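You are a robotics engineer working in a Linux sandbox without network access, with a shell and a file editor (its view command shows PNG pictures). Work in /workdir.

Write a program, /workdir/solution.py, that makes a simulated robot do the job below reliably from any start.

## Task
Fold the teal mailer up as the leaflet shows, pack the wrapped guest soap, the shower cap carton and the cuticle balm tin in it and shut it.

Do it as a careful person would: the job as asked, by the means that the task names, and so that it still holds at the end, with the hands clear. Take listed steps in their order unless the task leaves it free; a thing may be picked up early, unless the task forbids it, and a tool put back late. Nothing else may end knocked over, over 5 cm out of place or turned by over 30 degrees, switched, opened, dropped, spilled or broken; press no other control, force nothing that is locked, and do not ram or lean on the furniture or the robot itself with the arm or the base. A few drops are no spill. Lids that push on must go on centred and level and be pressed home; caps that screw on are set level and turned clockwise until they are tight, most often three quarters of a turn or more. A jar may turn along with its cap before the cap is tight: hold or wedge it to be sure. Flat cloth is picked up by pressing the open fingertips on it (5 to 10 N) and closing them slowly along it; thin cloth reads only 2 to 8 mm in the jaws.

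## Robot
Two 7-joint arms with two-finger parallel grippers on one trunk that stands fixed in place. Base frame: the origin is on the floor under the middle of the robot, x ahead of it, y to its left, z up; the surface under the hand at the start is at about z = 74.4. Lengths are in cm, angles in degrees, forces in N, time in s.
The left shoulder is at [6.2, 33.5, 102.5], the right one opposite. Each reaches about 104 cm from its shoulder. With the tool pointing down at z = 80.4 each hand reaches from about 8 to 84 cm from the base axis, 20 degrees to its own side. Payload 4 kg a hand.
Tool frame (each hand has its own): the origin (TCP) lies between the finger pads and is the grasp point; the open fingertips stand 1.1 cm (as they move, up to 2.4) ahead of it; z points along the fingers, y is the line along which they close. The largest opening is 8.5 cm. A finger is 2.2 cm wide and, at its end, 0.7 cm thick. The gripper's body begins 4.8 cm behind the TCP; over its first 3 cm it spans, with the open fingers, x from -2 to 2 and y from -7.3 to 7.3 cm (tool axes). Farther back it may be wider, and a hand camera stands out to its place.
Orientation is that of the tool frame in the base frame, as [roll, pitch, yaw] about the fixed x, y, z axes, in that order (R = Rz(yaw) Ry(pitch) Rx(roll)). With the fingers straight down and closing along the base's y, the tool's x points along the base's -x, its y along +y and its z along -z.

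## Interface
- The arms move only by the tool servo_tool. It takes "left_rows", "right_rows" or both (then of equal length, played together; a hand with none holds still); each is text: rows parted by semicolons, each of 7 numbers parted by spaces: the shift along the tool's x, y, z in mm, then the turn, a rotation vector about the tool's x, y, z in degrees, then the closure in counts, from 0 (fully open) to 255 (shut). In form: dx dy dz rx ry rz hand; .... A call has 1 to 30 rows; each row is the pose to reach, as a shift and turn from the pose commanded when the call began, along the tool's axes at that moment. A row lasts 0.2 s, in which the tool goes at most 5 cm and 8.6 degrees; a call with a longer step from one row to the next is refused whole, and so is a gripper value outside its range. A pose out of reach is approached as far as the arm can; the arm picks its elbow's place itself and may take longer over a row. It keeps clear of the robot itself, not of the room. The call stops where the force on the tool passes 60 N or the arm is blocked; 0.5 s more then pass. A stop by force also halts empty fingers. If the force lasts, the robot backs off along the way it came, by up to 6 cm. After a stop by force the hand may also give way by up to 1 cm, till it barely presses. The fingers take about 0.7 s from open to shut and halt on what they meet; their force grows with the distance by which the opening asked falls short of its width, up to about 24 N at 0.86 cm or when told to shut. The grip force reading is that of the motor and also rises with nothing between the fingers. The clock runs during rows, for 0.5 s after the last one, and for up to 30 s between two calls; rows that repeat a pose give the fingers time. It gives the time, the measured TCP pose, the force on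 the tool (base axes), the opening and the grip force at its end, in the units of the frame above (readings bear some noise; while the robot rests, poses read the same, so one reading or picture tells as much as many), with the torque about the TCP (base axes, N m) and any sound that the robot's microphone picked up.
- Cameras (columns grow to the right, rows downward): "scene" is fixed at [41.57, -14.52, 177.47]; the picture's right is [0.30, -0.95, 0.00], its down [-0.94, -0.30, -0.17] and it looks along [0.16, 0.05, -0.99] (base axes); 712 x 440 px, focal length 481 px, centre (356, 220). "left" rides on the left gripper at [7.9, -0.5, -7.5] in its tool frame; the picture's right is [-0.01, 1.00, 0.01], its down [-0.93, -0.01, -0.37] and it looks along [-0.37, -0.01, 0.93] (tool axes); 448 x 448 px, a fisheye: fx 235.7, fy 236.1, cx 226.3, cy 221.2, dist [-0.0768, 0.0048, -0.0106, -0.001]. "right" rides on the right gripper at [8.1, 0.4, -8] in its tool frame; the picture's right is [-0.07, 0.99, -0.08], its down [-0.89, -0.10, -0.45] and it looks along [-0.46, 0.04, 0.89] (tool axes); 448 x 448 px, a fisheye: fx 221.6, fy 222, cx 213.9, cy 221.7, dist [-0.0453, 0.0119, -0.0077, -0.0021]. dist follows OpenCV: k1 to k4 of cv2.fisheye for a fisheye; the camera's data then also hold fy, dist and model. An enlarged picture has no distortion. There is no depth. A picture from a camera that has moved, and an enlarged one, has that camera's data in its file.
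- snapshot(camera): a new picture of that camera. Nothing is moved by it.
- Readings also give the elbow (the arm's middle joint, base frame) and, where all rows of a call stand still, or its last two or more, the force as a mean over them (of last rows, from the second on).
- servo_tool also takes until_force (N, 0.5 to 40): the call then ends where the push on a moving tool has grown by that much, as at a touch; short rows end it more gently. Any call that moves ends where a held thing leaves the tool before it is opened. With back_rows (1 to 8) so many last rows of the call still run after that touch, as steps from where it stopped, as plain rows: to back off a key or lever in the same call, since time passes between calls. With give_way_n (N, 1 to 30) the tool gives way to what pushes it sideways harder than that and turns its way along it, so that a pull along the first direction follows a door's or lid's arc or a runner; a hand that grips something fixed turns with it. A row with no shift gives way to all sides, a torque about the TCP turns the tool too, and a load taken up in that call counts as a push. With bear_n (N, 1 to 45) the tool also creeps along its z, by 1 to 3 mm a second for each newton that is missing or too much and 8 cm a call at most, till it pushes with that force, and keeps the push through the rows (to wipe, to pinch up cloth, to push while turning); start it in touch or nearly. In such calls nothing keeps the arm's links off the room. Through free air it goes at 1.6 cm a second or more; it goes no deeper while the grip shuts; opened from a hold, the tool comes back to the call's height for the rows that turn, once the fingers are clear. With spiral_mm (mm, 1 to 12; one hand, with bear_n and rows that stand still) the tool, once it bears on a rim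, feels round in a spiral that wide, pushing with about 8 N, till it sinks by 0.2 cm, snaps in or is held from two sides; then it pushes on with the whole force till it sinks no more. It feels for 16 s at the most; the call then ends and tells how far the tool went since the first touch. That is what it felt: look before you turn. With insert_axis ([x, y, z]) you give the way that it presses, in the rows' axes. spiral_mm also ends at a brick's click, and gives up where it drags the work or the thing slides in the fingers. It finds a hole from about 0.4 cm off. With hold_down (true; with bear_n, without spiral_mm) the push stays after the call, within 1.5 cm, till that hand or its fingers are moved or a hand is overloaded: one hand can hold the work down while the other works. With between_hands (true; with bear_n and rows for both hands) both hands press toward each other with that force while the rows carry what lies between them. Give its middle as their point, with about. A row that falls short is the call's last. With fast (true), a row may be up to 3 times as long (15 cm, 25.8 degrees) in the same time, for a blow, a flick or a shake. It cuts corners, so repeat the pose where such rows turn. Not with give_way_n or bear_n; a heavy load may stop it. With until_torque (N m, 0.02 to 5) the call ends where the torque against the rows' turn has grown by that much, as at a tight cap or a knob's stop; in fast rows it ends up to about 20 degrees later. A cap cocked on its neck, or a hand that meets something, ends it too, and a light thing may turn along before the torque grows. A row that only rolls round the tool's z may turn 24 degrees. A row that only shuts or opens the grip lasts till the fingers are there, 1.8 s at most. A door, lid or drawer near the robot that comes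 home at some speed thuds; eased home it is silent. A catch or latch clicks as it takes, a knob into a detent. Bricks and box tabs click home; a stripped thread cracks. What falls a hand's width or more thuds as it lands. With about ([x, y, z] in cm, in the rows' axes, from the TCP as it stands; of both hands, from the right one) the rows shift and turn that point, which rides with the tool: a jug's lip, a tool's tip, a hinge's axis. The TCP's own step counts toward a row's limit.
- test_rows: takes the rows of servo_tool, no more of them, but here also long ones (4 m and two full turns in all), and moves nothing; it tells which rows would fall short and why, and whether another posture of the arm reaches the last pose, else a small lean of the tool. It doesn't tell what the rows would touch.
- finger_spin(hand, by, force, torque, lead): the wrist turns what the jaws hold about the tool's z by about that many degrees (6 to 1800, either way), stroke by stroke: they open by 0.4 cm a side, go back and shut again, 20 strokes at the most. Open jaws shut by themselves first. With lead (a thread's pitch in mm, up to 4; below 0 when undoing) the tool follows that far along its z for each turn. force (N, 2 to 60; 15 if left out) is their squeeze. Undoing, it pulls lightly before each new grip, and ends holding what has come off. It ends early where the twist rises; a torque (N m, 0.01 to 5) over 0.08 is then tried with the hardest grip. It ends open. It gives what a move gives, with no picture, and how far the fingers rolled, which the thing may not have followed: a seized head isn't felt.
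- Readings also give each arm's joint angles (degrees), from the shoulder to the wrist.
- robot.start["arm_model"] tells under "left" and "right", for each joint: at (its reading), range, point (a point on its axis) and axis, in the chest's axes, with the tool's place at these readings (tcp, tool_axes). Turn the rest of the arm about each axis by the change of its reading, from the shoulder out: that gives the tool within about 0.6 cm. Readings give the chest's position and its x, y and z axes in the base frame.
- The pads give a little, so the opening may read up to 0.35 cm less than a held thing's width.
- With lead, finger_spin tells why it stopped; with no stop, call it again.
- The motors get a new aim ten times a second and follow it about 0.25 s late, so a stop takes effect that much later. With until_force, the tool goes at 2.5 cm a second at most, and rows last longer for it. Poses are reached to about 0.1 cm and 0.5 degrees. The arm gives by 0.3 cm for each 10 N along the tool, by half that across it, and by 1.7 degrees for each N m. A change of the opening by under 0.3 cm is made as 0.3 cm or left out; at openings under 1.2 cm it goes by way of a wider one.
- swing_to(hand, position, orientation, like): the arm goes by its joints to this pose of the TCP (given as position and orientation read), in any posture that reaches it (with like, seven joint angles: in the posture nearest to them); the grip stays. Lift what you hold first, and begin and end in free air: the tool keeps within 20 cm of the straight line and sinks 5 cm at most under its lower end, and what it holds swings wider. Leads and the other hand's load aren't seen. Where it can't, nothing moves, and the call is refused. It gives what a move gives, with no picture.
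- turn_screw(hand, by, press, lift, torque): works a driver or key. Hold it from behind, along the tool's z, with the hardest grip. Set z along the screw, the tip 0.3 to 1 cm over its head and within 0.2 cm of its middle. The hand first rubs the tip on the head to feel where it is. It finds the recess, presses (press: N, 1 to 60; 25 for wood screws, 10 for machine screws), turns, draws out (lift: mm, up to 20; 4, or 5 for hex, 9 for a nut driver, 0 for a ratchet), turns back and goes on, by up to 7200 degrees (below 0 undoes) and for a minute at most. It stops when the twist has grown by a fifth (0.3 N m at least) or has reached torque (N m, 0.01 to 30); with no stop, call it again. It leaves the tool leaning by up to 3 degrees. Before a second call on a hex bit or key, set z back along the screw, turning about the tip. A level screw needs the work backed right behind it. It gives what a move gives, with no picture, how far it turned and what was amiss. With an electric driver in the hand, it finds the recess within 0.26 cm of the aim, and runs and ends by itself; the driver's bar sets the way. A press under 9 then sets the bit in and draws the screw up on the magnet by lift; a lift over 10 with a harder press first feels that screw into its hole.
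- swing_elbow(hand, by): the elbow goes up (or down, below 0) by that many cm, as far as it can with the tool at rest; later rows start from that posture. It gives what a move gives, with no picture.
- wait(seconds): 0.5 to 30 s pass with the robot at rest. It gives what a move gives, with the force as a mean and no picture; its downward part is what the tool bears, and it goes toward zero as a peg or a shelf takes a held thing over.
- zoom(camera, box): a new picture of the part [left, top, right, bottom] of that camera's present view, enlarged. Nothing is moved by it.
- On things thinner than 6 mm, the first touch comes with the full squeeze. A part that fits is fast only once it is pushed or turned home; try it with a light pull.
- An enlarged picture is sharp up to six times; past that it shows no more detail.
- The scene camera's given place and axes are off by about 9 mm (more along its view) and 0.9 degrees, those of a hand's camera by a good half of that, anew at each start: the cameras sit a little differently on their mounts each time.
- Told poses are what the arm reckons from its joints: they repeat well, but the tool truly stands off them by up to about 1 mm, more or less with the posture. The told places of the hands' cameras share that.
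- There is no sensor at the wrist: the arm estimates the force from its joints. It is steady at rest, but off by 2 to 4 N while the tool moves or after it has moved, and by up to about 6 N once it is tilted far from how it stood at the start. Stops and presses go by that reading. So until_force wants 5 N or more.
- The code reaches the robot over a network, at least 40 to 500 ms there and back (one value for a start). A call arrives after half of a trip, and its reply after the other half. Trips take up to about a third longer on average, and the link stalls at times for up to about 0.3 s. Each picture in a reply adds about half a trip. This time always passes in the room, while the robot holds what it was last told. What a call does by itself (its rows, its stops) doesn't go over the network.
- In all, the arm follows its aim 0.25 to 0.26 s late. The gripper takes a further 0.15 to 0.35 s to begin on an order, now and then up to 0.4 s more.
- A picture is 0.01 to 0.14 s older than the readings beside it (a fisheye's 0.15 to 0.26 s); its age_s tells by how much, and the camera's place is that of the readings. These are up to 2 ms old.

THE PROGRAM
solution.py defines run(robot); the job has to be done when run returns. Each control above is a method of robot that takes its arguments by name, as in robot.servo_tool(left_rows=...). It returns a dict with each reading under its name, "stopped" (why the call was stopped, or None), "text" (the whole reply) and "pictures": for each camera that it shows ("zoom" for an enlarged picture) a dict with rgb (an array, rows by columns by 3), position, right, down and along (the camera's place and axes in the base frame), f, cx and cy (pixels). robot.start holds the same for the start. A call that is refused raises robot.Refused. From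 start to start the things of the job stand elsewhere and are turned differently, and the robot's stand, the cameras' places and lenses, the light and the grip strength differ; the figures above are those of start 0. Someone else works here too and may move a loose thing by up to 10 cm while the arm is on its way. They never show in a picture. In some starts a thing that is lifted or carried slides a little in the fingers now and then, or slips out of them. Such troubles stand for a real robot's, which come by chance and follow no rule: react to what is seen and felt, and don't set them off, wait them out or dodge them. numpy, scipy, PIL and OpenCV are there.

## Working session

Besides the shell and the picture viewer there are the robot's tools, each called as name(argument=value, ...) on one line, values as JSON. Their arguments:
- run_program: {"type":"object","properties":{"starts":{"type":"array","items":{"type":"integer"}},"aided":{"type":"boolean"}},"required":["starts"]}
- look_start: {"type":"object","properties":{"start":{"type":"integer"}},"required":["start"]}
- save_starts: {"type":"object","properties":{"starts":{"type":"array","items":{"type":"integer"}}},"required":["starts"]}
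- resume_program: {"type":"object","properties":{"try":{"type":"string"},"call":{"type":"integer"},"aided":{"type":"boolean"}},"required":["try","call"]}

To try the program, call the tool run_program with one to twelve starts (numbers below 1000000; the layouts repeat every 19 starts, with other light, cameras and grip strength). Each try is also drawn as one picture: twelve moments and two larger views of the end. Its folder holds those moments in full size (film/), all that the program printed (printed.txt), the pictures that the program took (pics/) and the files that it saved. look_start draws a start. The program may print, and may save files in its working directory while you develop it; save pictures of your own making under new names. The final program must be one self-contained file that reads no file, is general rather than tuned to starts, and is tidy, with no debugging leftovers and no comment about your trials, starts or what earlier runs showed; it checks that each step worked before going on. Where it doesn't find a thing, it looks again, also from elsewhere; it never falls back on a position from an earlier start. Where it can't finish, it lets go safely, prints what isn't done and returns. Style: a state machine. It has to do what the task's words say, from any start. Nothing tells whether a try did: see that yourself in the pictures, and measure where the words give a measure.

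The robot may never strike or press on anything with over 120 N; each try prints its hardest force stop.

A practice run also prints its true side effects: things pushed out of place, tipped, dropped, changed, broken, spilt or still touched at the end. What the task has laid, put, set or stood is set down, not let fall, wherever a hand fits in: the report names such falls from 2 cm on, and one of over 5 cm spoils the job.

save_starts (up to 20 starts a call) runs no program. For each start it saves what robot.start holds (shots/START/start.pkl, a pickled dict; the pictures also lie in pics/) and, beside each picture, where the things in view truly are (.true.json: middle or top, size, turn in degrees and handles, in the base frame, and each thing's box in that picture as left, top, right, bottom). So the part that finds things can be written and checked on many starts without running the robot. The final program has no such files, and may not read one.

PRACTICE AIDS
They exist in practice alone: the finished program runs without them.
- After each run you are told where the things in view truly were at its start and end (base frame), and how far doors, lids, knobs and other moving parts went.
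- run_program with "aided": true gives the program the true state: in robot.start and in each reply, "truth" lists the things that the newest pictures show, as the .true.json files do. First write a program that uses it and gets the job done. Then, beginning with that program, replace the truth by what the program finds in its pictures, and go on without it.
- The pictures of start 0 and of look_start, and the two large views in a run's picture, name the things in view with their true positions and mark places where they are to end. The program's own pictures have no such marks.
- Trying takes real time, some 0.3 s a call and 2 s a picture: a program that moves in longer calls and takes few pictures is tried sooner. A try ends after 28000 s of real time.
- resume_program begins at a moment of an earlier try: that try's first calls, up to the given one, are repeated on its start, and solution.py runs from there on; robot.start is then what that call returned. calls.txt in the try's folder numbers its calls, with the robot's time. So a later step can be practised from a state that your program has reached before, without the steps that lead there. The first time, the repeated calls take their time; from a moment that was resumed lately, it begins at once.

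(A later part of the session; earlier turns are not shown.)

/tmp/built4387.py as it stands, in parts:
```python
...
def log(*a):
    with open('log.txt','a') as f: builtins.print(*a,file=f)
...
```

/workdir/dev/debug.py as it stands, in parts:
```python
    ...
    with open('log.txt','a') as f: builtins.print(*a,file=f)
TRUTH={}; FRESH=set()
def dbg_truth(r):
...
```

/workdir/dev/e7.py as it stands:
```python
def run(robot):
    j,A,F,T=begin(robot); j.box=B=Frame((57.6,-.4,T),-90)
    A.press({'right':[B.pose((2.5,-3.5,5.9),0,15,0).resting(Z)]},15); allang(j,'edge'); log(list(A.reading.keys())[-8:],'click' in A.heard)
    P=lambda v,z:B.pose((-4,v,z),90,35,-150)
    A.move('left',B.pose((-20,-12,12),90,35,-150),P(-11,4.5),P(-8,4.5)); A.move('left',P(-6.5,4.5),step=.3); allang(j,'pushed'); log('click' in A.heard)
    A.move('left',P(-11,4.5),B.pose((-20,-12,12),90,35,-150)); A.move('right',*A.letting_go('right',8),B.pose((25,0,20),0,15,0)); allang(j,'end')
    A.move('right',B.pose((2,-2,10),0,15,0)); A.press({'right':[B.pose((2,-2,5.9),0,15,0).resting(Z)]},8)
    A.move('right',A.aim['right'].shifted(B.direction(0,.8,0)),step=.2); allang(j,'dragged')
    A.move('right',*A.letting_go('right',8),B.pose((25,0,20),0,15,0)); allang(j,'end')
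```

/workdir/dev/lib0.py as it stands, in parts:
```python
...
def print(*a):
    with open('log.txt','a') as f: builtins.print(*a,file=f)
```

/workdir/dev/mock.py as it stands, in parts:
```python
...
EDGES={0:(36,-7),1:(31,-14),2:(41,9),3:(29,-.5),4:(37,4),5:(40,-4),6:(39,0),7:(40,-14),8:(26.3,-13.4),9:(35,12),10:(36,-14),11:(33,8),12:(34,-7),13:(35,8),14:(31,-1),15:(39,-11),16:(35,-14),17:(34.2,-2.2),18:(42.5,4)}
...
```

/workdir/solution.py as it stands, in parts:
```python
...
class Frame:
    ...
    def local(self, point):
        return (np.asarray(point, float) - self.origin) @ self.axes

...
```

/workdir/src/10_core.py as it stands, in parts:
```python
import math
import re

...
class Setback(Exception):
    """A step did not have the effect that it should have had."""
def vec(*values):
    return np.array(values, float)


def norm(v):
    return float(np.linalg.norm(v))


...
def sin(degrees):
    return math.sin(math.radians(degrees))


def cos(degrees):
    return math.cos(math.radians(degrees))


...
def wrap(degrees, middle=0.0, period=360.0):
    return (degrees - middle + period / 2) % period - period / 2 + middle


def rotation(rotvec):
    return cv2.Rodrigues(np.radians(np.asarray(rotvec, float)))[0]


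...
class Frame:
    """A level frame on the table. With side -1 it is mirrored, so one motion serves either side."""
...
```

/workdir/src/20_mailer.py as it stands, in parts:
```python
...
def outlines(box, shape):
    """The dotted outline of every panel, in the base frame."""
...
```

View /workdir/dev/v.png

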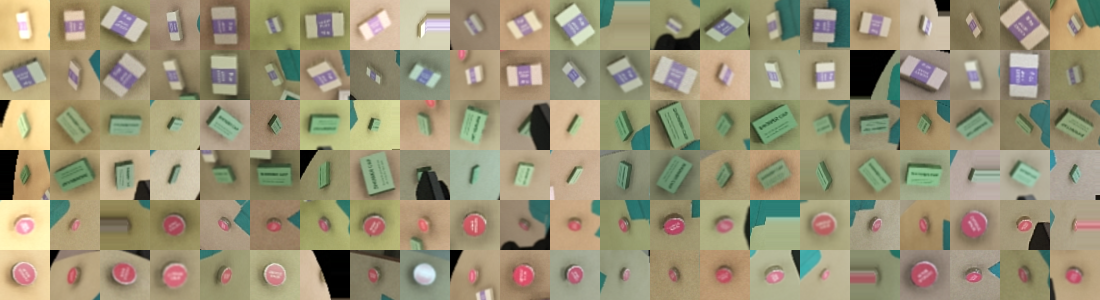

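```bash
cd /workdir && cat > /tmp/c.py <<'E'
import json,pickle,numpy as np,cv2
N=['wrapped guest soap','shower cap carton','cuticle balm tin','teal mailer']
S={n:[] for n in N}; S['table']=[]; S['tealabs']=[]; k=0; t=[]
for s in range(38):
    for c in ('left','right','scene'):
        im=cv2.imread(f'shots/{s}/pics/000_{c}.png'); L=np.log(cv2.GaussianBlur(im,(0,0),.8)[...,::-1]+12.); C=np.dstack([L[...,0]-L[...,1],L[...,2]-L[...,1],L[...,1]])
        for x in json.load(open(f'shots/{s}/pics/000_{c}.true.json'))['things']:
            n=x['name']
            if n in N and x.get('box'):
                l,u,r,d=map(int,x['box']); l=max(l,0);u=max(u,0)
                if n==N[2] and c!='scene':
                    k+=1
                    if k==31: print('silver',s,c,x); ss=s
                if n==N[2] and c=='scene': t.append(cv2.resize(cv2.getRectSubPix(im,(30,30),((l+r)/2,(u+d)/2)),(60,60))); cv2.putText(t[-1],str(s),(0,10),0,.35,(0,0,0))
                if r-l<16 or d-u<16: continue
                P=C[u:d,l:r].reshape(-1,3); bg=np.median(C[max(0,u-12):d+12,max(0,l-12):r+12].reshape(-1,3),0)
                sc={N[0]:P[:,1],N[1]:-P[:,0],N[2]:P[:,0],N[3]:-P[:,0]}[n]; v=np.median(P[sc>=np.percentile(sc,70)],0)
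                if n==N[3]: S['tealabs'].append(v)
                else: S[n].append(v-bg); S['table'].append(bg)
for n,v in S.items():
    if v: print(n,len(v),*np.percentile(v,[0,4,10,50,90,96,100],axis=0).T.round(2))
t+=[t[0]*0]*4; cv2.imwrite('dev/v.png',np.vstack([np.hstack(t[:17]),np.hstack(t[17:34])]))
E
python3 /tmp/c.py
```

```text
silver 15 right {'name': 'cuticle balm tin', 'centre': [40.6, -33.6, 75.5], 'size': [3.9, 3.9, 1.6], 'yaw': 76.0, 'tilt': 0, 'foot_top_z': [74.7, 76.3], 'box': [237, 124, 261, 146]}
wrapped guest soap 103 [-0.57 -0.07 -0.04  0.01  0.05  0.06  0.1 ] [0.09 0.14 0.16 0.29 0.45 0.5  0.57] [-0.49 -0.26 -0.2  -0.06  0.04  0.08  0.16]
shower cap carton 96 [-0.42 -0.38 -0.34 -0.27 -0.2  -0.19 -0.14] [-0.18 -0.13 -0.11 -0.02  0.05  0.08  0.1 ] [-0.6  -0.16 -0.1   0.03  0.11  0.15  0.23]
cuticle balm tin 72 [0.01 0.26 0.32 0.54 0.63 0.71 0.79] [-0.05  0.15  0.18  0.31  0.44  0.5   0.53] [-0.62 -0.61 -0.55 -0.42 -0.24 -0.17  0.26]
table 271 [-0.07 -0.05 -0.01  0.08  0.16  0.19  0.23] [-0.46 -0.38 -0.34 -0.23 -0.13 -0.11 -0.07] [4.73 4.86 4.91 5.09 5.27 5.39 5.58]
tealabs 114 [-1.02 -0.94 -0.88 -0.76 -0.64 -0.59 -0.54] [-0.19 -0.13 -0.12 -0.04  0.05  0.08  0.12] [4.68 4.71 4.77 4.91 5.09 5.15 5.4 ]
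```

View /workdir/dev/v.png

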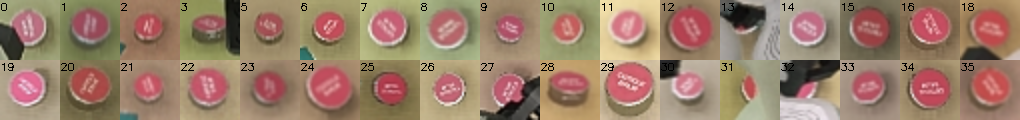

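```bash
cd /workdir && cat > src/30_vision.py <<'E'


# -------------------------------------------------------------------- seeing

class View:
    """One picture with its camera, and which of its pixels show teal card or the bare table."""

    def __init__(self, camera, picture, height):
        self.camera, self.picture = camera, picture
        self.remount(np.zeros(6))
        red, green, blue = np.log(cv2.GaussianBlur(np.float32(picture['rgb']), (0, 0), 0.8) + 12).transpose(2, 0, 1)
        colour = np.dstack([red - green, blue - green, green])
        self.inside = np.float32(cv2.erode(np.uint8(green > 3), np.ones((3, 3))))
        self.colour = colour - self._table_colour(colour, height)
        red, blue, light = self.colour.transpose(2, 0, 1)
        self.teal = closed(np.uint8((red < -0.48) | (light < -0.5) & (red < -0.36)))
        self.table = np.uint8((np.hypot(cv2.blur(red, (3, 3)), cv2.blur(blue, (3, 3))) < 0.075) & (light > -0.7))
        self.edge_distance = distance_inside(1 - self.teal) - distance_inside(self.teal)

    def _table_colour(self, colour, height):
        samples = self.sample(colour, grid(height, 1.5, (44, 72), (-45, 45))).reshape(-1, 3)
        samples = samples[(samples[:, 0] > -0.3) & (samples[:, 2] > 4.2)]
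        if not len(samples):
            return np.median(colour, axis=(0, 1))
        alike = np.linalg.norm(samples[::5, None, :2] - samples[:, :2], axis=2) < 0.04
        warmth = np.exp(6 * (samples[::5, 0] - samples[::5, 1]))
        return np.median(samples[alike[np.argmax(alike.sum(1) * warmth)]], axis=0)

    def remount(self, error):
        """Corrects the told place and axes by a shift and a turn in the camera's own axes."""
        told = np.column_stack([self.picture[axis] for axis in ('right', 'down', 'along')])
        self.position, self.axes = self.picture['position'] + told @ error[:3], told @ rotation(error[3:])

    def project(self, points):
        x, y, z = np.moveaxis((points - self.position) @ self.axes, -1, 0)
        if self.picture.get('model') == 'fisheye':
            radius = np.hypot(x, y) + 1e-9
            angle = np.arctan2(radius, z)
            scale = angle * np.polyval([*self.picture['dist'][::-1], 1], np.minimum(angle, 1.2) ** 2) / radius
        else:
            scale = 1 / np.maximum(z, 1)
        f, fy = self.picture['f'], self.picture.get('fy', self.picture['f'])
        return np.stack([self.picture['cx'] + f * scale * x, self.picture['cy'] + fy * scale * y], -1)

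    def sample(self, image, points):
        """What the image holds at a two-dimensional array of points; zero outside the picture."""
        return cv2.remap(image, np.float32(self.project(points)), None, cv2.INTER_LINEAR)

    def pixel_size(self, point):
        return norm(point - self.position) / self.picture['f']

    def off_edge(self, points):
        """How far outside the teal each point appears, in cm; below zero where it is inside."""
        pixels = np.moveaxis(self.project(points), -1, 0)[::-1]
        size = np.linalg.norm(points - self.position, axis=-1) / self.picture['f']
        return map_coordinates(self.edge_distance, pixels, output=float, order=1, cval=99) * size

    def drawn(self, polygons):
        mask = np.zeros_like(self.teal)
        for polygon in polygons:
            cv2.fillPoly(mask, [np.int32(self.project(polygon) * 8)], 1, shift=3)
        return closed(mask)

    def on_rim(self, polygons):
        """Which dots of these outlines lie on their common silhouette."""
        dots = np.vstack(polygons)[None]
        mask = closed(self.drawn(polygons), 2 * math.ceil(0.4 / self.pixel_size(dots[0, 0])) + 1)
        return ((self.sample(distance_inside(mask), dots) < 1.0) & (self.sample(self.inside, dots) > 0.9))[0]


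def closed(mask, size=3):
    return cv2.morphologyEx(mask, cv2.MORPH_CLOSE, np.ones((size, size), np.uint8))


def distance_inside(mask):
    return np.maximum(cv2.distanceTransform(mask, cv2.DIST_L2, 5) - 0.5, 0)


def grid(height, pitch, xs=(15, 95), ys=(-75, 75)):
    x, y = np.meshgrid(np.arange(*xs, pitch), np.arange(*ys, pitch), indexing='ij')
    return np.dstack([x, y, np.full_like(x, height)])


def rim_distances(views, box, shape):
    polygons = outlines(box, shape)
    return np.concatenate([view.off_edge(np.vstack(polygons)[view.on_rim(polygons)]) for view in views])


def match(views, box, shape):
    """The share of the mailer's silhouette that the pictures bear out."""
    distances = rim_distances(views, box, shape)
    return np.sum(np.abs(distances) < 0.4) / max(len(distances), 50)


def fit_mailer(views, box, shape, creases=(), free_height=False, mounts=None, widths=(0.8, 0.3, 0.15)):
    """Fits the mailer's place to the edges of the teal, and with it creases or the cameras' mounts."""
    cameras = list(mounts or ())
    spread = np.concatenate([MOUNT_SPREAD * (2 if camera == 'scene' else 1) for camera in cameras] + [[]])
    start = np.concatenate([box.origin, [box.yaw], [shape.get(name, 0) for name in creases], 0 * spread])
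    spread = np.concatenate([[99, 99, 99 if free_height else 1e-3, 99], [15] * len(creases), spread])

    def unpack(values):
        values = start + values
        if cameras:
            mounts.update(zip(cameras, values[4 + len(creases):].reshape(-1, 6)))
            for view in views:
                view.remount(mounts[view.camera])
        return Frame(values[:3], values[3]), {**shape, **dict(zip(creases, values[4:]))}

    def residuals(values, rims, width):
        dots = np.vstack(outlines(*unpack(values)))
        off = np.concatenate([view.off_edge(dots[rim]) for view, rim in zip(views, rims)])
        return np.concatenate([off / np.hypot(off, width), values / spread])

    values = np.zeros(len(start))
    for width in widths:
        polygons = outlines(*unpack(values))
        rims = [view.on_rim(polygons) for view in views]
        values = least_squares(residuals, values, args=(rims, width), ftol=1e-4, max_nfev=25).x
    fitted, shape = unpack(values)
    return Frame(fitted.origin if free_height else (*fitted.origin[:2], box.origin[2]), wrap(fitted.yaw)), shape


MOUNT_SPREAD = vec(0.3, 0.3, 0.4, 0.35, 0.35, 0.35)


def search_mailer(views, guess, shape, reach, turn, **options):
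    """Tries places and turns all round the guess and refines the best of them."""
    shifts = grid(0, 2.0, (-reach, reach + 1), (-reach, reach + 1)).reshape(-1, 1, 3)
    trials = []
    for yaw in guess.yaw + np.arange(-turn, turn + 1, 10):
        polygons = outlines(Frame(guess.origin, yaw), shape)
        dots = np.vstack(polygons)
        costs = np.hstack([np.minimum(np.abs(view.off_edge(dots[view.on_rim(polygons)][::3] + shifts)), 2.5)
                           for view in views]).mean(1)
        trials.append((costs.min(), Frame(guess.origin + shifts[costs.argmin(), 0], yaw)))
    trials.sort(key=lambda trial: trial[0])
    fits = [fit_mailer(views, box, shape, widths=(2, 0.8, 0.3), **options) for _, box in trials[:3]]
    return max(fits, key=lambda fit: match(views, *fit))


def likeliest_angle(views, box, shape, crease, angles):
    """The angle at which the mailer covers most teal and least table; the expected one if none stands out."""
    def merit(angle):
        polygons = outlines(box, {**shape, crease: angle})
        area = sum(np.sum(view.drawn(polygons) * (view.teal * 1.1 - view.table - 0.1)) * view.pixel_size(box.origin) ** 2
                   for view in views)
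        return area - 0.04 * abs(angle - shape.get(crease, 0))

    return max(angles, key=merit)


def seen_as(views, kind, points):
    """Where any of the views shows that kind of surface."""
    return np.max([view.sample(np.float32(getattr(view, kind)), points) for view in views], axis=0)


def find_table(views, height):
    """A frame on the table's near edge, straight ahead of the robot, with x into the table."""
    best = (-1, None)
    for yaw in range(-25, 26):
        frame = Frame((0, 0, height), yaw)
        strip = grid(0, 0.5, (16, 56), (-50, 50)) @ frame.axes.T + frame.origin
        share = seen_as(views, 'table', strip).mean(1)
        rise = np.convolve(share, [1] * 4 + [-1] * 4, 'valid') / 4
        if rise.max() > best[0]:
            best = rise.max(), Frame(((17.75 + 0.5 * rise.argmax()) / cos(yaw), 0, height), yaw)
    if best[0] < 0.15:
        raise Setback("the table's edge is not in sight")
    return best[1]


Item = namedtuple('Item', 'name length width mark tint slot')
ITEM_HEIGHT = 1.7
ITEMS = (Item('wrapped guest soap', 6.6, 4.2, (2.5, 4.2), (0, 1), 5.1),
         Item('shower cap carton', 6.0, 3.6, (6.0, 3.6), (-1, 0), -5.4),
         Item('cuticle balm tin', 4.0, 4.0, (3.2, 3.2), (1, 0), -0.3))


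def find_item(views, item, points, pitch, in_box=False):
    """The middle and long direction of an item, by its coloured mark on a grid of points; or None."""
    size = math.ceil(6 / pitch)
    x, y = np.mgrid[-size:size + 1, -size:size + 1] * pitch

    def mean(image, where):
        return cv2.filter2D(image, -1, np.float32(where / where.sum()), borderType=cv2.BORDER_CONSTANT)

    best = (0.1, None)
    for view in views:
        red, blue, light = view.colour.transpose(2, 0, 1)
        tint = item.tint[0] * red + item.tint[1] * (blue - 1.5 * np.maximum(np.abs(red) - 0.1, 0))
        tint = view.sample(np.float32(np.maximum(tint, 0) * (light > -0.9) * (1 - view.teal)), points)
        ring = np.abs(np.hypot(x, y) - 5) < 1
        table, teal = (mean(seen_as([view], kind, points), ring) for kind in ('table', 'teal'))
        lies_free = in_box or (table > 0.25) & (table + teal > 0.55)
        for angle in range(0, 180, 10) if item.length > item.width else [0]:
            along, across = x * cos(angle) + y * sin(angle), y * cos(angle) - x * sin(angle)
            a, b = np.abs(along) - item.mark[0] / 2, np.abs(across) - item.mark[1] / 2
            ends, sides = (a > 0) & (a < 1) & (b < 0), (b > 0) & (b < 1) & (a < 0)
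            around = [mean(tint, strip & (way * sign > 0)) for strip, way in ((ends, along), (sides, across)) for sign in (1, -1)]
            score = (mean(tint, (a < 0) & (b < 0)) - (np.max(around, axis=0) + np.mean(around, axis=0)) / 2) * lies_free
            if score.max() > best[0]:
                best = score.max(), Frame(points.reshape(-1, 3)[score.argmax()], angle)
    DBG['score'] = best[0]  #D
    return best[1]
E
sed -i 's/^import re$/import re\nfrom collections import namedtuple/' src/10_core.py
sed -i 's/^TRUTH={}; FRESH=set()/TRUTH={}; FRESH=set(); DBG={}/' dev/debug.py
cat > dev/tv.py <<'E'
import sys,pickle,json,time; sys.path[:0]=['/workdir','/workdir/dev']
from solution import *
from mock import EDGES
for s in eval(sys.argv[1]):
    st=pickle.load(open(f'shots/{s}/start.pkl','rb')); th={t['name']:t for k in (s%19,s) for c in('left','right','scene') for t in json.load(open(f'shots/{k}/pics/000_{c}.true.json'))['things']}
    t0=time.time(); V=[View(c,p,74.4) for c,p in st['pictures'].items()]; M=th['teal mailer']; T=M['foot_top_z'][0]
    b,_=search_mailer(V,Frame((54,0,74.4),0),{},36,180,free_height=True); m0=match(V,b,{}); t1=time.time()
    mo={v.camera:None for v in V}; b1,_=fit_mailer(V,b,{},free_height=True,mounts=mo,widths=(2,.8,.3,.15))
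    b2,_=fit_mailer(V,Frame((*b1.origin[:2],T),b1.yaw),{},mounts=mo,widths=(2,.8,.3,.15)); t2=time.time()
    tb=find_table(V,T); o=''
    for it in ITEMS:
        f=find_item(V,it,grid(T+1.7,.4),.4); t=th[it.name]
        o+=' -' if f is None else ' %.1f/%.0f(%.2f)'%(norm(f.origin[:2]-t['centre'][:2]),wrap(f.yaw-t['yaw'],0,180) if it.length>it.width else 0,DBG['score'])
    print(s,'m%.2f %.2f dT%.1f'%(m0,match(V,b2,{}),b1.origin[2]-T),b2.origin[:2]-M['centre'][:2],'%.0f'%wrap(b2.yaw-M['yaw']),'edge %.1f %.0f'%(tb.origin[0]-EDGES[s%19][0],tb.yaw-EDGES[s%19][1]),o,'%.0f/%.0f/%.0fs'%(t1-t0,t2-t1,time.time()-t2))
E
dev/B e7.py; export OMP_NUM_THREADS=1; (python3 dev/tv.py "range(0,38,2)" > /tmp/a & python3 dev/tv.py "range(1,38,2)" >/tmp/b; wait; sort -n /tmp/a /tmp/b | tr -s ' ')
```

```text
0 m0.64 0.92 dT-0.6 [-0. 0.4] -1 edge -0.6 1 0.4/-9(0.24) 0.4/-3(0.18) 0.7/0(0.30) 1/0/2s
1 m0.64 0.95 dT-1.0 [0.4 0.1] 0 edge 1.7 0 0.5/-1(0.31) 0.6/-1(0.15) 0.4/0(0.52) 1/1/2s
2 m0.55 0.90 dT0.1 [-0.2 -0.4] -0 edge -3.0 -2 0.8/1(0.29) 0.6/-2(0.23) 0.3/0(0.37) 1/0/2s
3 m0.59 0.91 dT-0.8 [0.3 0.9] 0 edge 0.8 0 0.5/3(0.31) 1.4/-8(0.17) 0.8/0(0.40) 1/1/2s
4 m0.75 0.96 dT0.5 [ 0.4 -0.4] 0 edge -0.6 1 0.4/-6(0.17) 0.7/-2(0.18) 0.6/0(0.48) 1/1/2s
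5 m0.59 0.91 dT-0.2 [ 0.8 -0.3] 0 edge -21.2 4 1.2/-1(0.18) 0.5/-2(0.19) 1.3/0(0.36) 1/0/2s
6 m0.52 0.92 dT-0.2 [-0.4 -0.2] -0 edge -1.2 -2 0.2/-4(0.25) 0.9/-4(0.20) 0.8/0(0.54) 1/0/2s
7 m0.62 0.92 dT-0.7 [0.5 0.2] -0 edge 2.5 0 0.6/5(0.30) 0.5/-1(0.21) 0.9/0(0.47) 1/0/2s
8 m0.62 0.88 dT-0.9 [-0.2 0.4] -0 edge -0.8 -1 0.3/8(0.25) 0.4/0(0.15) 0.6/0(0.39) 1/1/2s
9 m0.62 0.92 dT-0.6 [-0. 0.2] 0 edge 1.4 -1 0.6/2(0.21) 0.5/-8(0.19) 0.4/0(0.45) 1/0/2s
10 m0.57 0.85 dT-1.7 [1. 0.3] -0 edge 9.4 4 - 0.3/0(0.12) 1.3/0(0.46) 1/1/2s
11 m0.56 0.94 dT-1.1 [0.4 0. ] -0 edge 1.1 0 0.4/0(0.28) 0.1/-7(0.25) 0.9/0(0.28) 1/0/2s
12 m0.59 0.90 dT-0.4 [-0.4 0.1] -0 edge -2.3 -3 0.1/-5(0.18) 0.9/9(0.14) 0.6/0(0.50) 1/1/2s
13 m0.60 0.84 dT-0.7 [-0. 0.7] -0 edge -3.2 3 0.1/2(0.29) 0.9/9(0.23) 0.9/0(0.40) 1/1/2s
14 m0.57 0.96 dT-0.0 [ 0.2 -0. ] 0 edge -3.2 -1 0.6/-2(0.26) 0.4/2(0.22) 0.5/0(0.32) 1/1/2s
15 m0.47 0.91 dT-0.9 [0.2 1. ] 0 edge 3.5 0 0.8/10(0.24) 1.0/1(0.19) 0.7/0(0.49) 1/1/2s
16 m0.82 0.98 dT-1.0 [0.2 0.7] -0 edge -15.1 7 0.2/3(0.24) 0.9/-5(0.14) 0.5/0(0.47) 1/0/2s
17 m0.71 0.90 dT-0.2 [0.1 0.1] -0 edge 1.6 -2 0.0/5(0.24) 0.3/-3(0.19) 1.0/0(0.46) 1/0/2s
18 m0.57 0.94 dT-0.8 [0.4 0. ] 0 edge -1.2 -1 0.5/4(0.21) 1.3/-39(0.14) 1.2/0(0.14) 1/1/2s
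19 m0.65 0.92 dT-1.4 [0.2 0.1] -0 edge -1.1 1 0.3/11(0.19) - 0.2/0(0.41) 1/0/2s
20 m0.63 0.97 dT-0.1 [-0.1 0.4] 0 edge 1.2 0 0.1/-1(0.26) 1.0/-11(0.15) 0.2/0(0.47) 1/1/2s
21 m0.37 0.86 dT0.1 [ 0.3 -0.3] -1 edge -3.5 -2 0.3/1(0.34) 0.3/-2(0.17) 0.4/0(0.45) 1/1/2s
22 m0.58 0.93 dT-1.6 [0.2 0.2] -0 edge 0.8 0 0.3/3(0.27) 0.6/-8(0.15) 0.2/0(0.40) 1/1/2s
23 m0.64 0.90 dT-1.7 [0.4 0.2] 1 edge -1.1 2 0.6/-6(0.21) 0.4/-2(0.20) 0.3/0(0.45) 1/1/2s
24 m0.59 0.93 dT-1.2 [-0.1 -0.1] 0 edge 2.9 -6 0.8/-1(0.24) 0.3/-2(0.15) 0.4/0(0.47) 1/1/2s
25 m0.59 0.85 dT-1.0 [0.1 0.1] 0 edge -0.2 -2 0.4/-4(0.21) 0.2/-4(0.18) 0.2/0(0.60) 1/1/2s
26 m0.58 0.92 dT-0.2 [0.1 0.1] -0 edge 1.5 0 0.3/-15(0.13) 1.2/9(0.15) 0.6/0(0.36) 1/1/2s
27 m0.71 0.90 dT-0.8 [ 0.2 -0.8] -0 edge 1.8 -1 0.7/8(0.29) 0.7/0(0.23) 0.6/0(0.43) 1/1/2s
28 m0.55 0.94 dT-0.6 [0.4 0.2] 0 edge 2.4 -1 0.5/2(0.24) 0.4/2(0.16) 0.2/0(0.44) 1/0/2s
29 m0.60 0.92 dT-0.6 [-0.1 -0.2] -0 edge -17.7 12 0.5/-6(0.23) 0.5/0(0.19) 0.2/0(0.45) 1/0/2s
30 m0.57 0.88 dT-1.2 [0.4 0.4] 0 edge 1.2 1 1.0/0(0.22) 0.9/-7(0.21) 0.7/0(0.32) 1/1/2s
31 m0.54 0.90 dT-1.2 [ 0.1 -0.1] -0 edge -1.8 -3 0.4/-5(0.25) 0.5/9(0.16) 0.6/0(0.40) 1/1/2s
32 m0.51 0.86 dT-1.2 [-0.1 0.4] 0 edge -3.2 3 0.3/2(0.23) 0.1/9(0.18) 0.6/0(0.44) 1/1/2s
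33 m0.55 0.93 dT-1.2 [ 0.2 -0.1] 0 edge -9.5 -8 0.6/-2(0.25) 0.2/2(0.27) 0.5/0(0.41) 1/1/2s
34 m0.61 0.90 dT-1.1 [0.1 0.5] 0 edge 4.0 0 0.5/0(0.21) 0.7/1(0.15) 0.7/0(0.47) 1/1/2s
35 m0.74 0.97 dT-0.7 [-0.1 -0.2] -0 edge -14.6 6 0.2/3(0.24) 0.4/-5(0.17) 0.8/0(0.44) 1/0/2s
36 m0.45 0.88 dT-1.2 [0.2 0.7] 0 edge 0.1 -1 0.6/-5(0.17) 0.6/-3(0.15) - 1/0/2s
37 m0.62 0.93 dT-0.1 [1. 0.2] 1 edge -0.7 -1 0.7/4(0.17) 0.7/1(0.18) 1.3/0(0.38) 1/1/2s
```

```bash
cd /workdir && python3 - <<'E'
s=open('src/30_vision.py').read()
i=s.index("    best = (-1, None)\n    for yaw in range(-25, 26):"); j=s.index("Item = namedtuple")
s=s[:i]+'''    yaws, strength = range(-25, 26), []
    for yaw in yaws:
        strip = grid(height, 0.5, (16, 56), (-50, 50)) @ rotation(Z * yaw).T
        steps = []
        for view in views:
            colour = cv2.blur(view.sample(np.float32(view.colour), strip), (5, 3))
            top = cv2.blur(seen_as([view], 'table', strip) * (colour[..., 2] > -0.35), (1, 5))
            step = np.minimum(np.linalg.norm((colour[3:-2] - colour[:-5]) * (2, 2, 1), axis=2), 0.3)
            steps.append(step * top[5:] * seen_as([view], 'inside', strip)[:-5])
        strength.append(np.mean(steps, axis=(0, 2)))
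    strength = np.array(strength)
    innermost = np.flatnonzero(strength.max(0) > 0.75 * strength.max())[-1]
    strength[:, :max(0, innermost - 3)] = 0
    yaw, place = np.unravel_index(strength.argmax(), strength.shape)
    DBG['edge'] = strength.max()  #D
    if strength.max() < 0.025:
        raise Setback("the table's edge is not in sight")
    return Frame(((16.75 + 0.5 * place) / cos(yaws[yaw]), 0, height), yaws[yaw])


'''+s[j:]
s=s.replace('''                best = score.max(), Frame(points.reshape(-1, 3)[score.argmax()], angle)
    DBG['score'] = best[0]  #D
    return best[1]
''','''                best = score.max(), points.reshape(-1, 3)[score.argmax()], angle, tint
    DBG['score'] = best[0]  #D
    if best[1] is None:
        return None
    _, middle, angle, tint = best
    slope = np.dot(np.dstack(np.gradient(cv2.GaussianBlur(tint, (0, 0), 0.3 / pitch))), (1, 1j))
    slope = slope[np.linalg.norm(points - middle, axis=2) < max(item.mark) / 2 + 0.7]
    return Frame(middle, wrap(np.angle(np.sum(slope ** 4 / (np.abs(slope) ** 2 + 1e-9)), deg=True) / 4, angle, 90))
''')
open('src/30_vision.py','w').write(s)
s=open('dev/tv.py').read()
s=s.replace("print(s,'m%.2f %.2f dT%.1f'%(m0,match(V,b2,{}),b1.origin[2]-T),b2.origin[:2]-M['centre'][:2],'%.0f'%wrap(b2.yaw-M['yaw']),'edge %.1f %.0f'","print(s,'%.2f'%DBG['edge'],'%.1f %.0f'").replace(",'%.0f/%.0f/%.0fs'%(t1-t0,t2-t1,time.time()-t2)","").replace("for it in ITEMS:","for it in ITEMS[:2]:").replace("' %.1f/%.0f(%.2f)'%(norm(f.origin[:2]-t['centre'][:2]),wrap(f.yaw-t['yaw'],0,180) if it.length>it.width else 0,DBG['score'])","' %.0f'%wrap(f.yaw-t['yaw'],0,180)")
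open('dev/tv.py','w').write(s)
E
dev/B e7.py; export OMP_NUM_THREADS=1; (python3 dev/tv.py "range(0,38,2)" > /tmp/a & python3 dev/tv.py "range(1,38,2)" >/tmp/b; wait; sort -n /tmp/a /tmp/b | tr -s ' ' | tr '\n' '|')
```

```text
0 0.10 -0.6 1 0 0|1 0.12 1.7 0 -2 -0|2 0.23 -2.9 -1 1 -0|3 0.23 0.8 0 1 0|4 0.12 -0.6 2 0 -1|5 0.23 4.3 -5 2 -1|6 0.20 -0.7 -1 0 1|7 0.22 2.5 0 -1 0|8 0.21 1.0 1 1 2|9 0.14 1.9 -1 -1 1|10 0.16 9.4 4 - -1|11 0.14 1.2 1 1 1|12 0.18 -1.8 -3 -3 0|13 0.14 -3.2 3 -0 1|14 0.18 -2.7 -1 1 0|15 0.15 4.0 0 -1 1|16 0.14 0.1 6 1 0|17 0.24 1.6 -1 1 -0|18 0.19 -0.1 0 -1 -3|19 0.14 -0.6 2 1 -|20 0.10 1.2 0 -1 0|21 0.18 -2.4 -1 -0 -1|22 0.18 0.8 0 2 -1|23 0.23 -0.0 2 2 -1|24 0.20 3.4 -6 2 -1|25 0.16 -0.2 -2 1 -0|26 0.23 2.0 0 -0 -2|27 0.16 1.7 0 1 0|28 0.13 2.9 -1 0 0|29 0.17 8.9 4 0 1|30 0.14 1.2 1 2 1|31 0.20 -1.8 -3 -1 2|32 0.14 -3.2 3 0 0|33 0.24 -2.7 -1 1 0|34 0.12 4.0 0 -1 1|35 0.11 0.1 6 1 0|36 0.10 1.6 -1 2 -1|37 0.20 0.9 0 -2 1|
```

```bash
cd /workdir && cat > /tmp/o.py <<'E'
import sys,pickle,json,time; sys.path[:0]=['/workdir','/workdir/dev']
from solution import *
t=[];E={}
for s in range(19):
    ims=[]
    for k in (s,s+19):
        st=pickle.load(open(f'shots/{k}/start.pkl','rb')); M=[t_ for t_ in json.load(open(f'shots/{k}/pics/000_scene.true.json'))['things'] if t_['name']=='teal mailer'][0]
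        V=[View(c,p,74.4) for c,p in st['pictures'].items()]; T=M['foot_top_z'][0]
        fit_mailer(V,Frame((*M['centre'][:2],T),M['yaw']),{},mounts={v.camera:None for v in V},widths=(2,.8,.3,.15)); v=[v for v in V if v.camera=='scene'][0]
        G=grid(T,.6,(15,112),(-80,80)); tm=seen_as(V,'table',G)>.5; im=v.sample(v.picture['rgb'],G)[...,::-1].copy(); im[tm]=im[tm]*.5+(0,60,120); ims.append((tm.sum(),im,find_table(V,T)))
    _,im,tb=min(ims,key=lambda x:x[0]); E[s]=(round(tb.origin[0],1),tb.yaw); d=tb.local(G)[...,0]
    im[abs(d)<.3]=(0,0,255); im[(abs(d-40)<.3)]=(255,0,0); im[(abs(G[...,1])<.3)]=0
    im=im[::-1,::-1].copy(); cv2.putText(im,str(s),(0,14),0,.5,(0,0,255),2); t.append(im)
t.append(t[0]*0); cv2.imwrite('dev/v.png',np.vstack([np.hstack(t[i:i+5]) for i in range(0,20,5)])); E={k:(float(a),b) for k,(a,b) in E.items()}; print(E)
import re; s=open('dev/mock.py').read(); open('dev/mock.py','w').write(re.sub(r'EDGES=.*','EDGES='+str(E),s,1))
E
python3 /tmp/o.py
```

```text
{0: (35.4, -6), 1: (32.7, -14), 2: (38.1, 8), 3: (29.8, 0), 4: (36.4, 6), 5: (43.4, -10), 6: (38.8, -2), 7: (42.0, -14), 8: (28.0, -13), 9: (37.9, 11), 10: (45.4, -10), 11: (34.2, 9), 12: (32.2, -10), 13: (31.8, 11), 14: (28.3, -2), 15: (43.0, -11), 16: (35.1, -8), 17: (36.3, -4), 18: (42.4, 4)}/tmp/o.py:15: DeprecationWarning: 'count' is passed as positional argument
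  import re; s=open('dev/mock.py').read(); open('dev/mock.py','w').write(re.sub(r'EDGES=.*','EDGES='+str(E),s,1))
```

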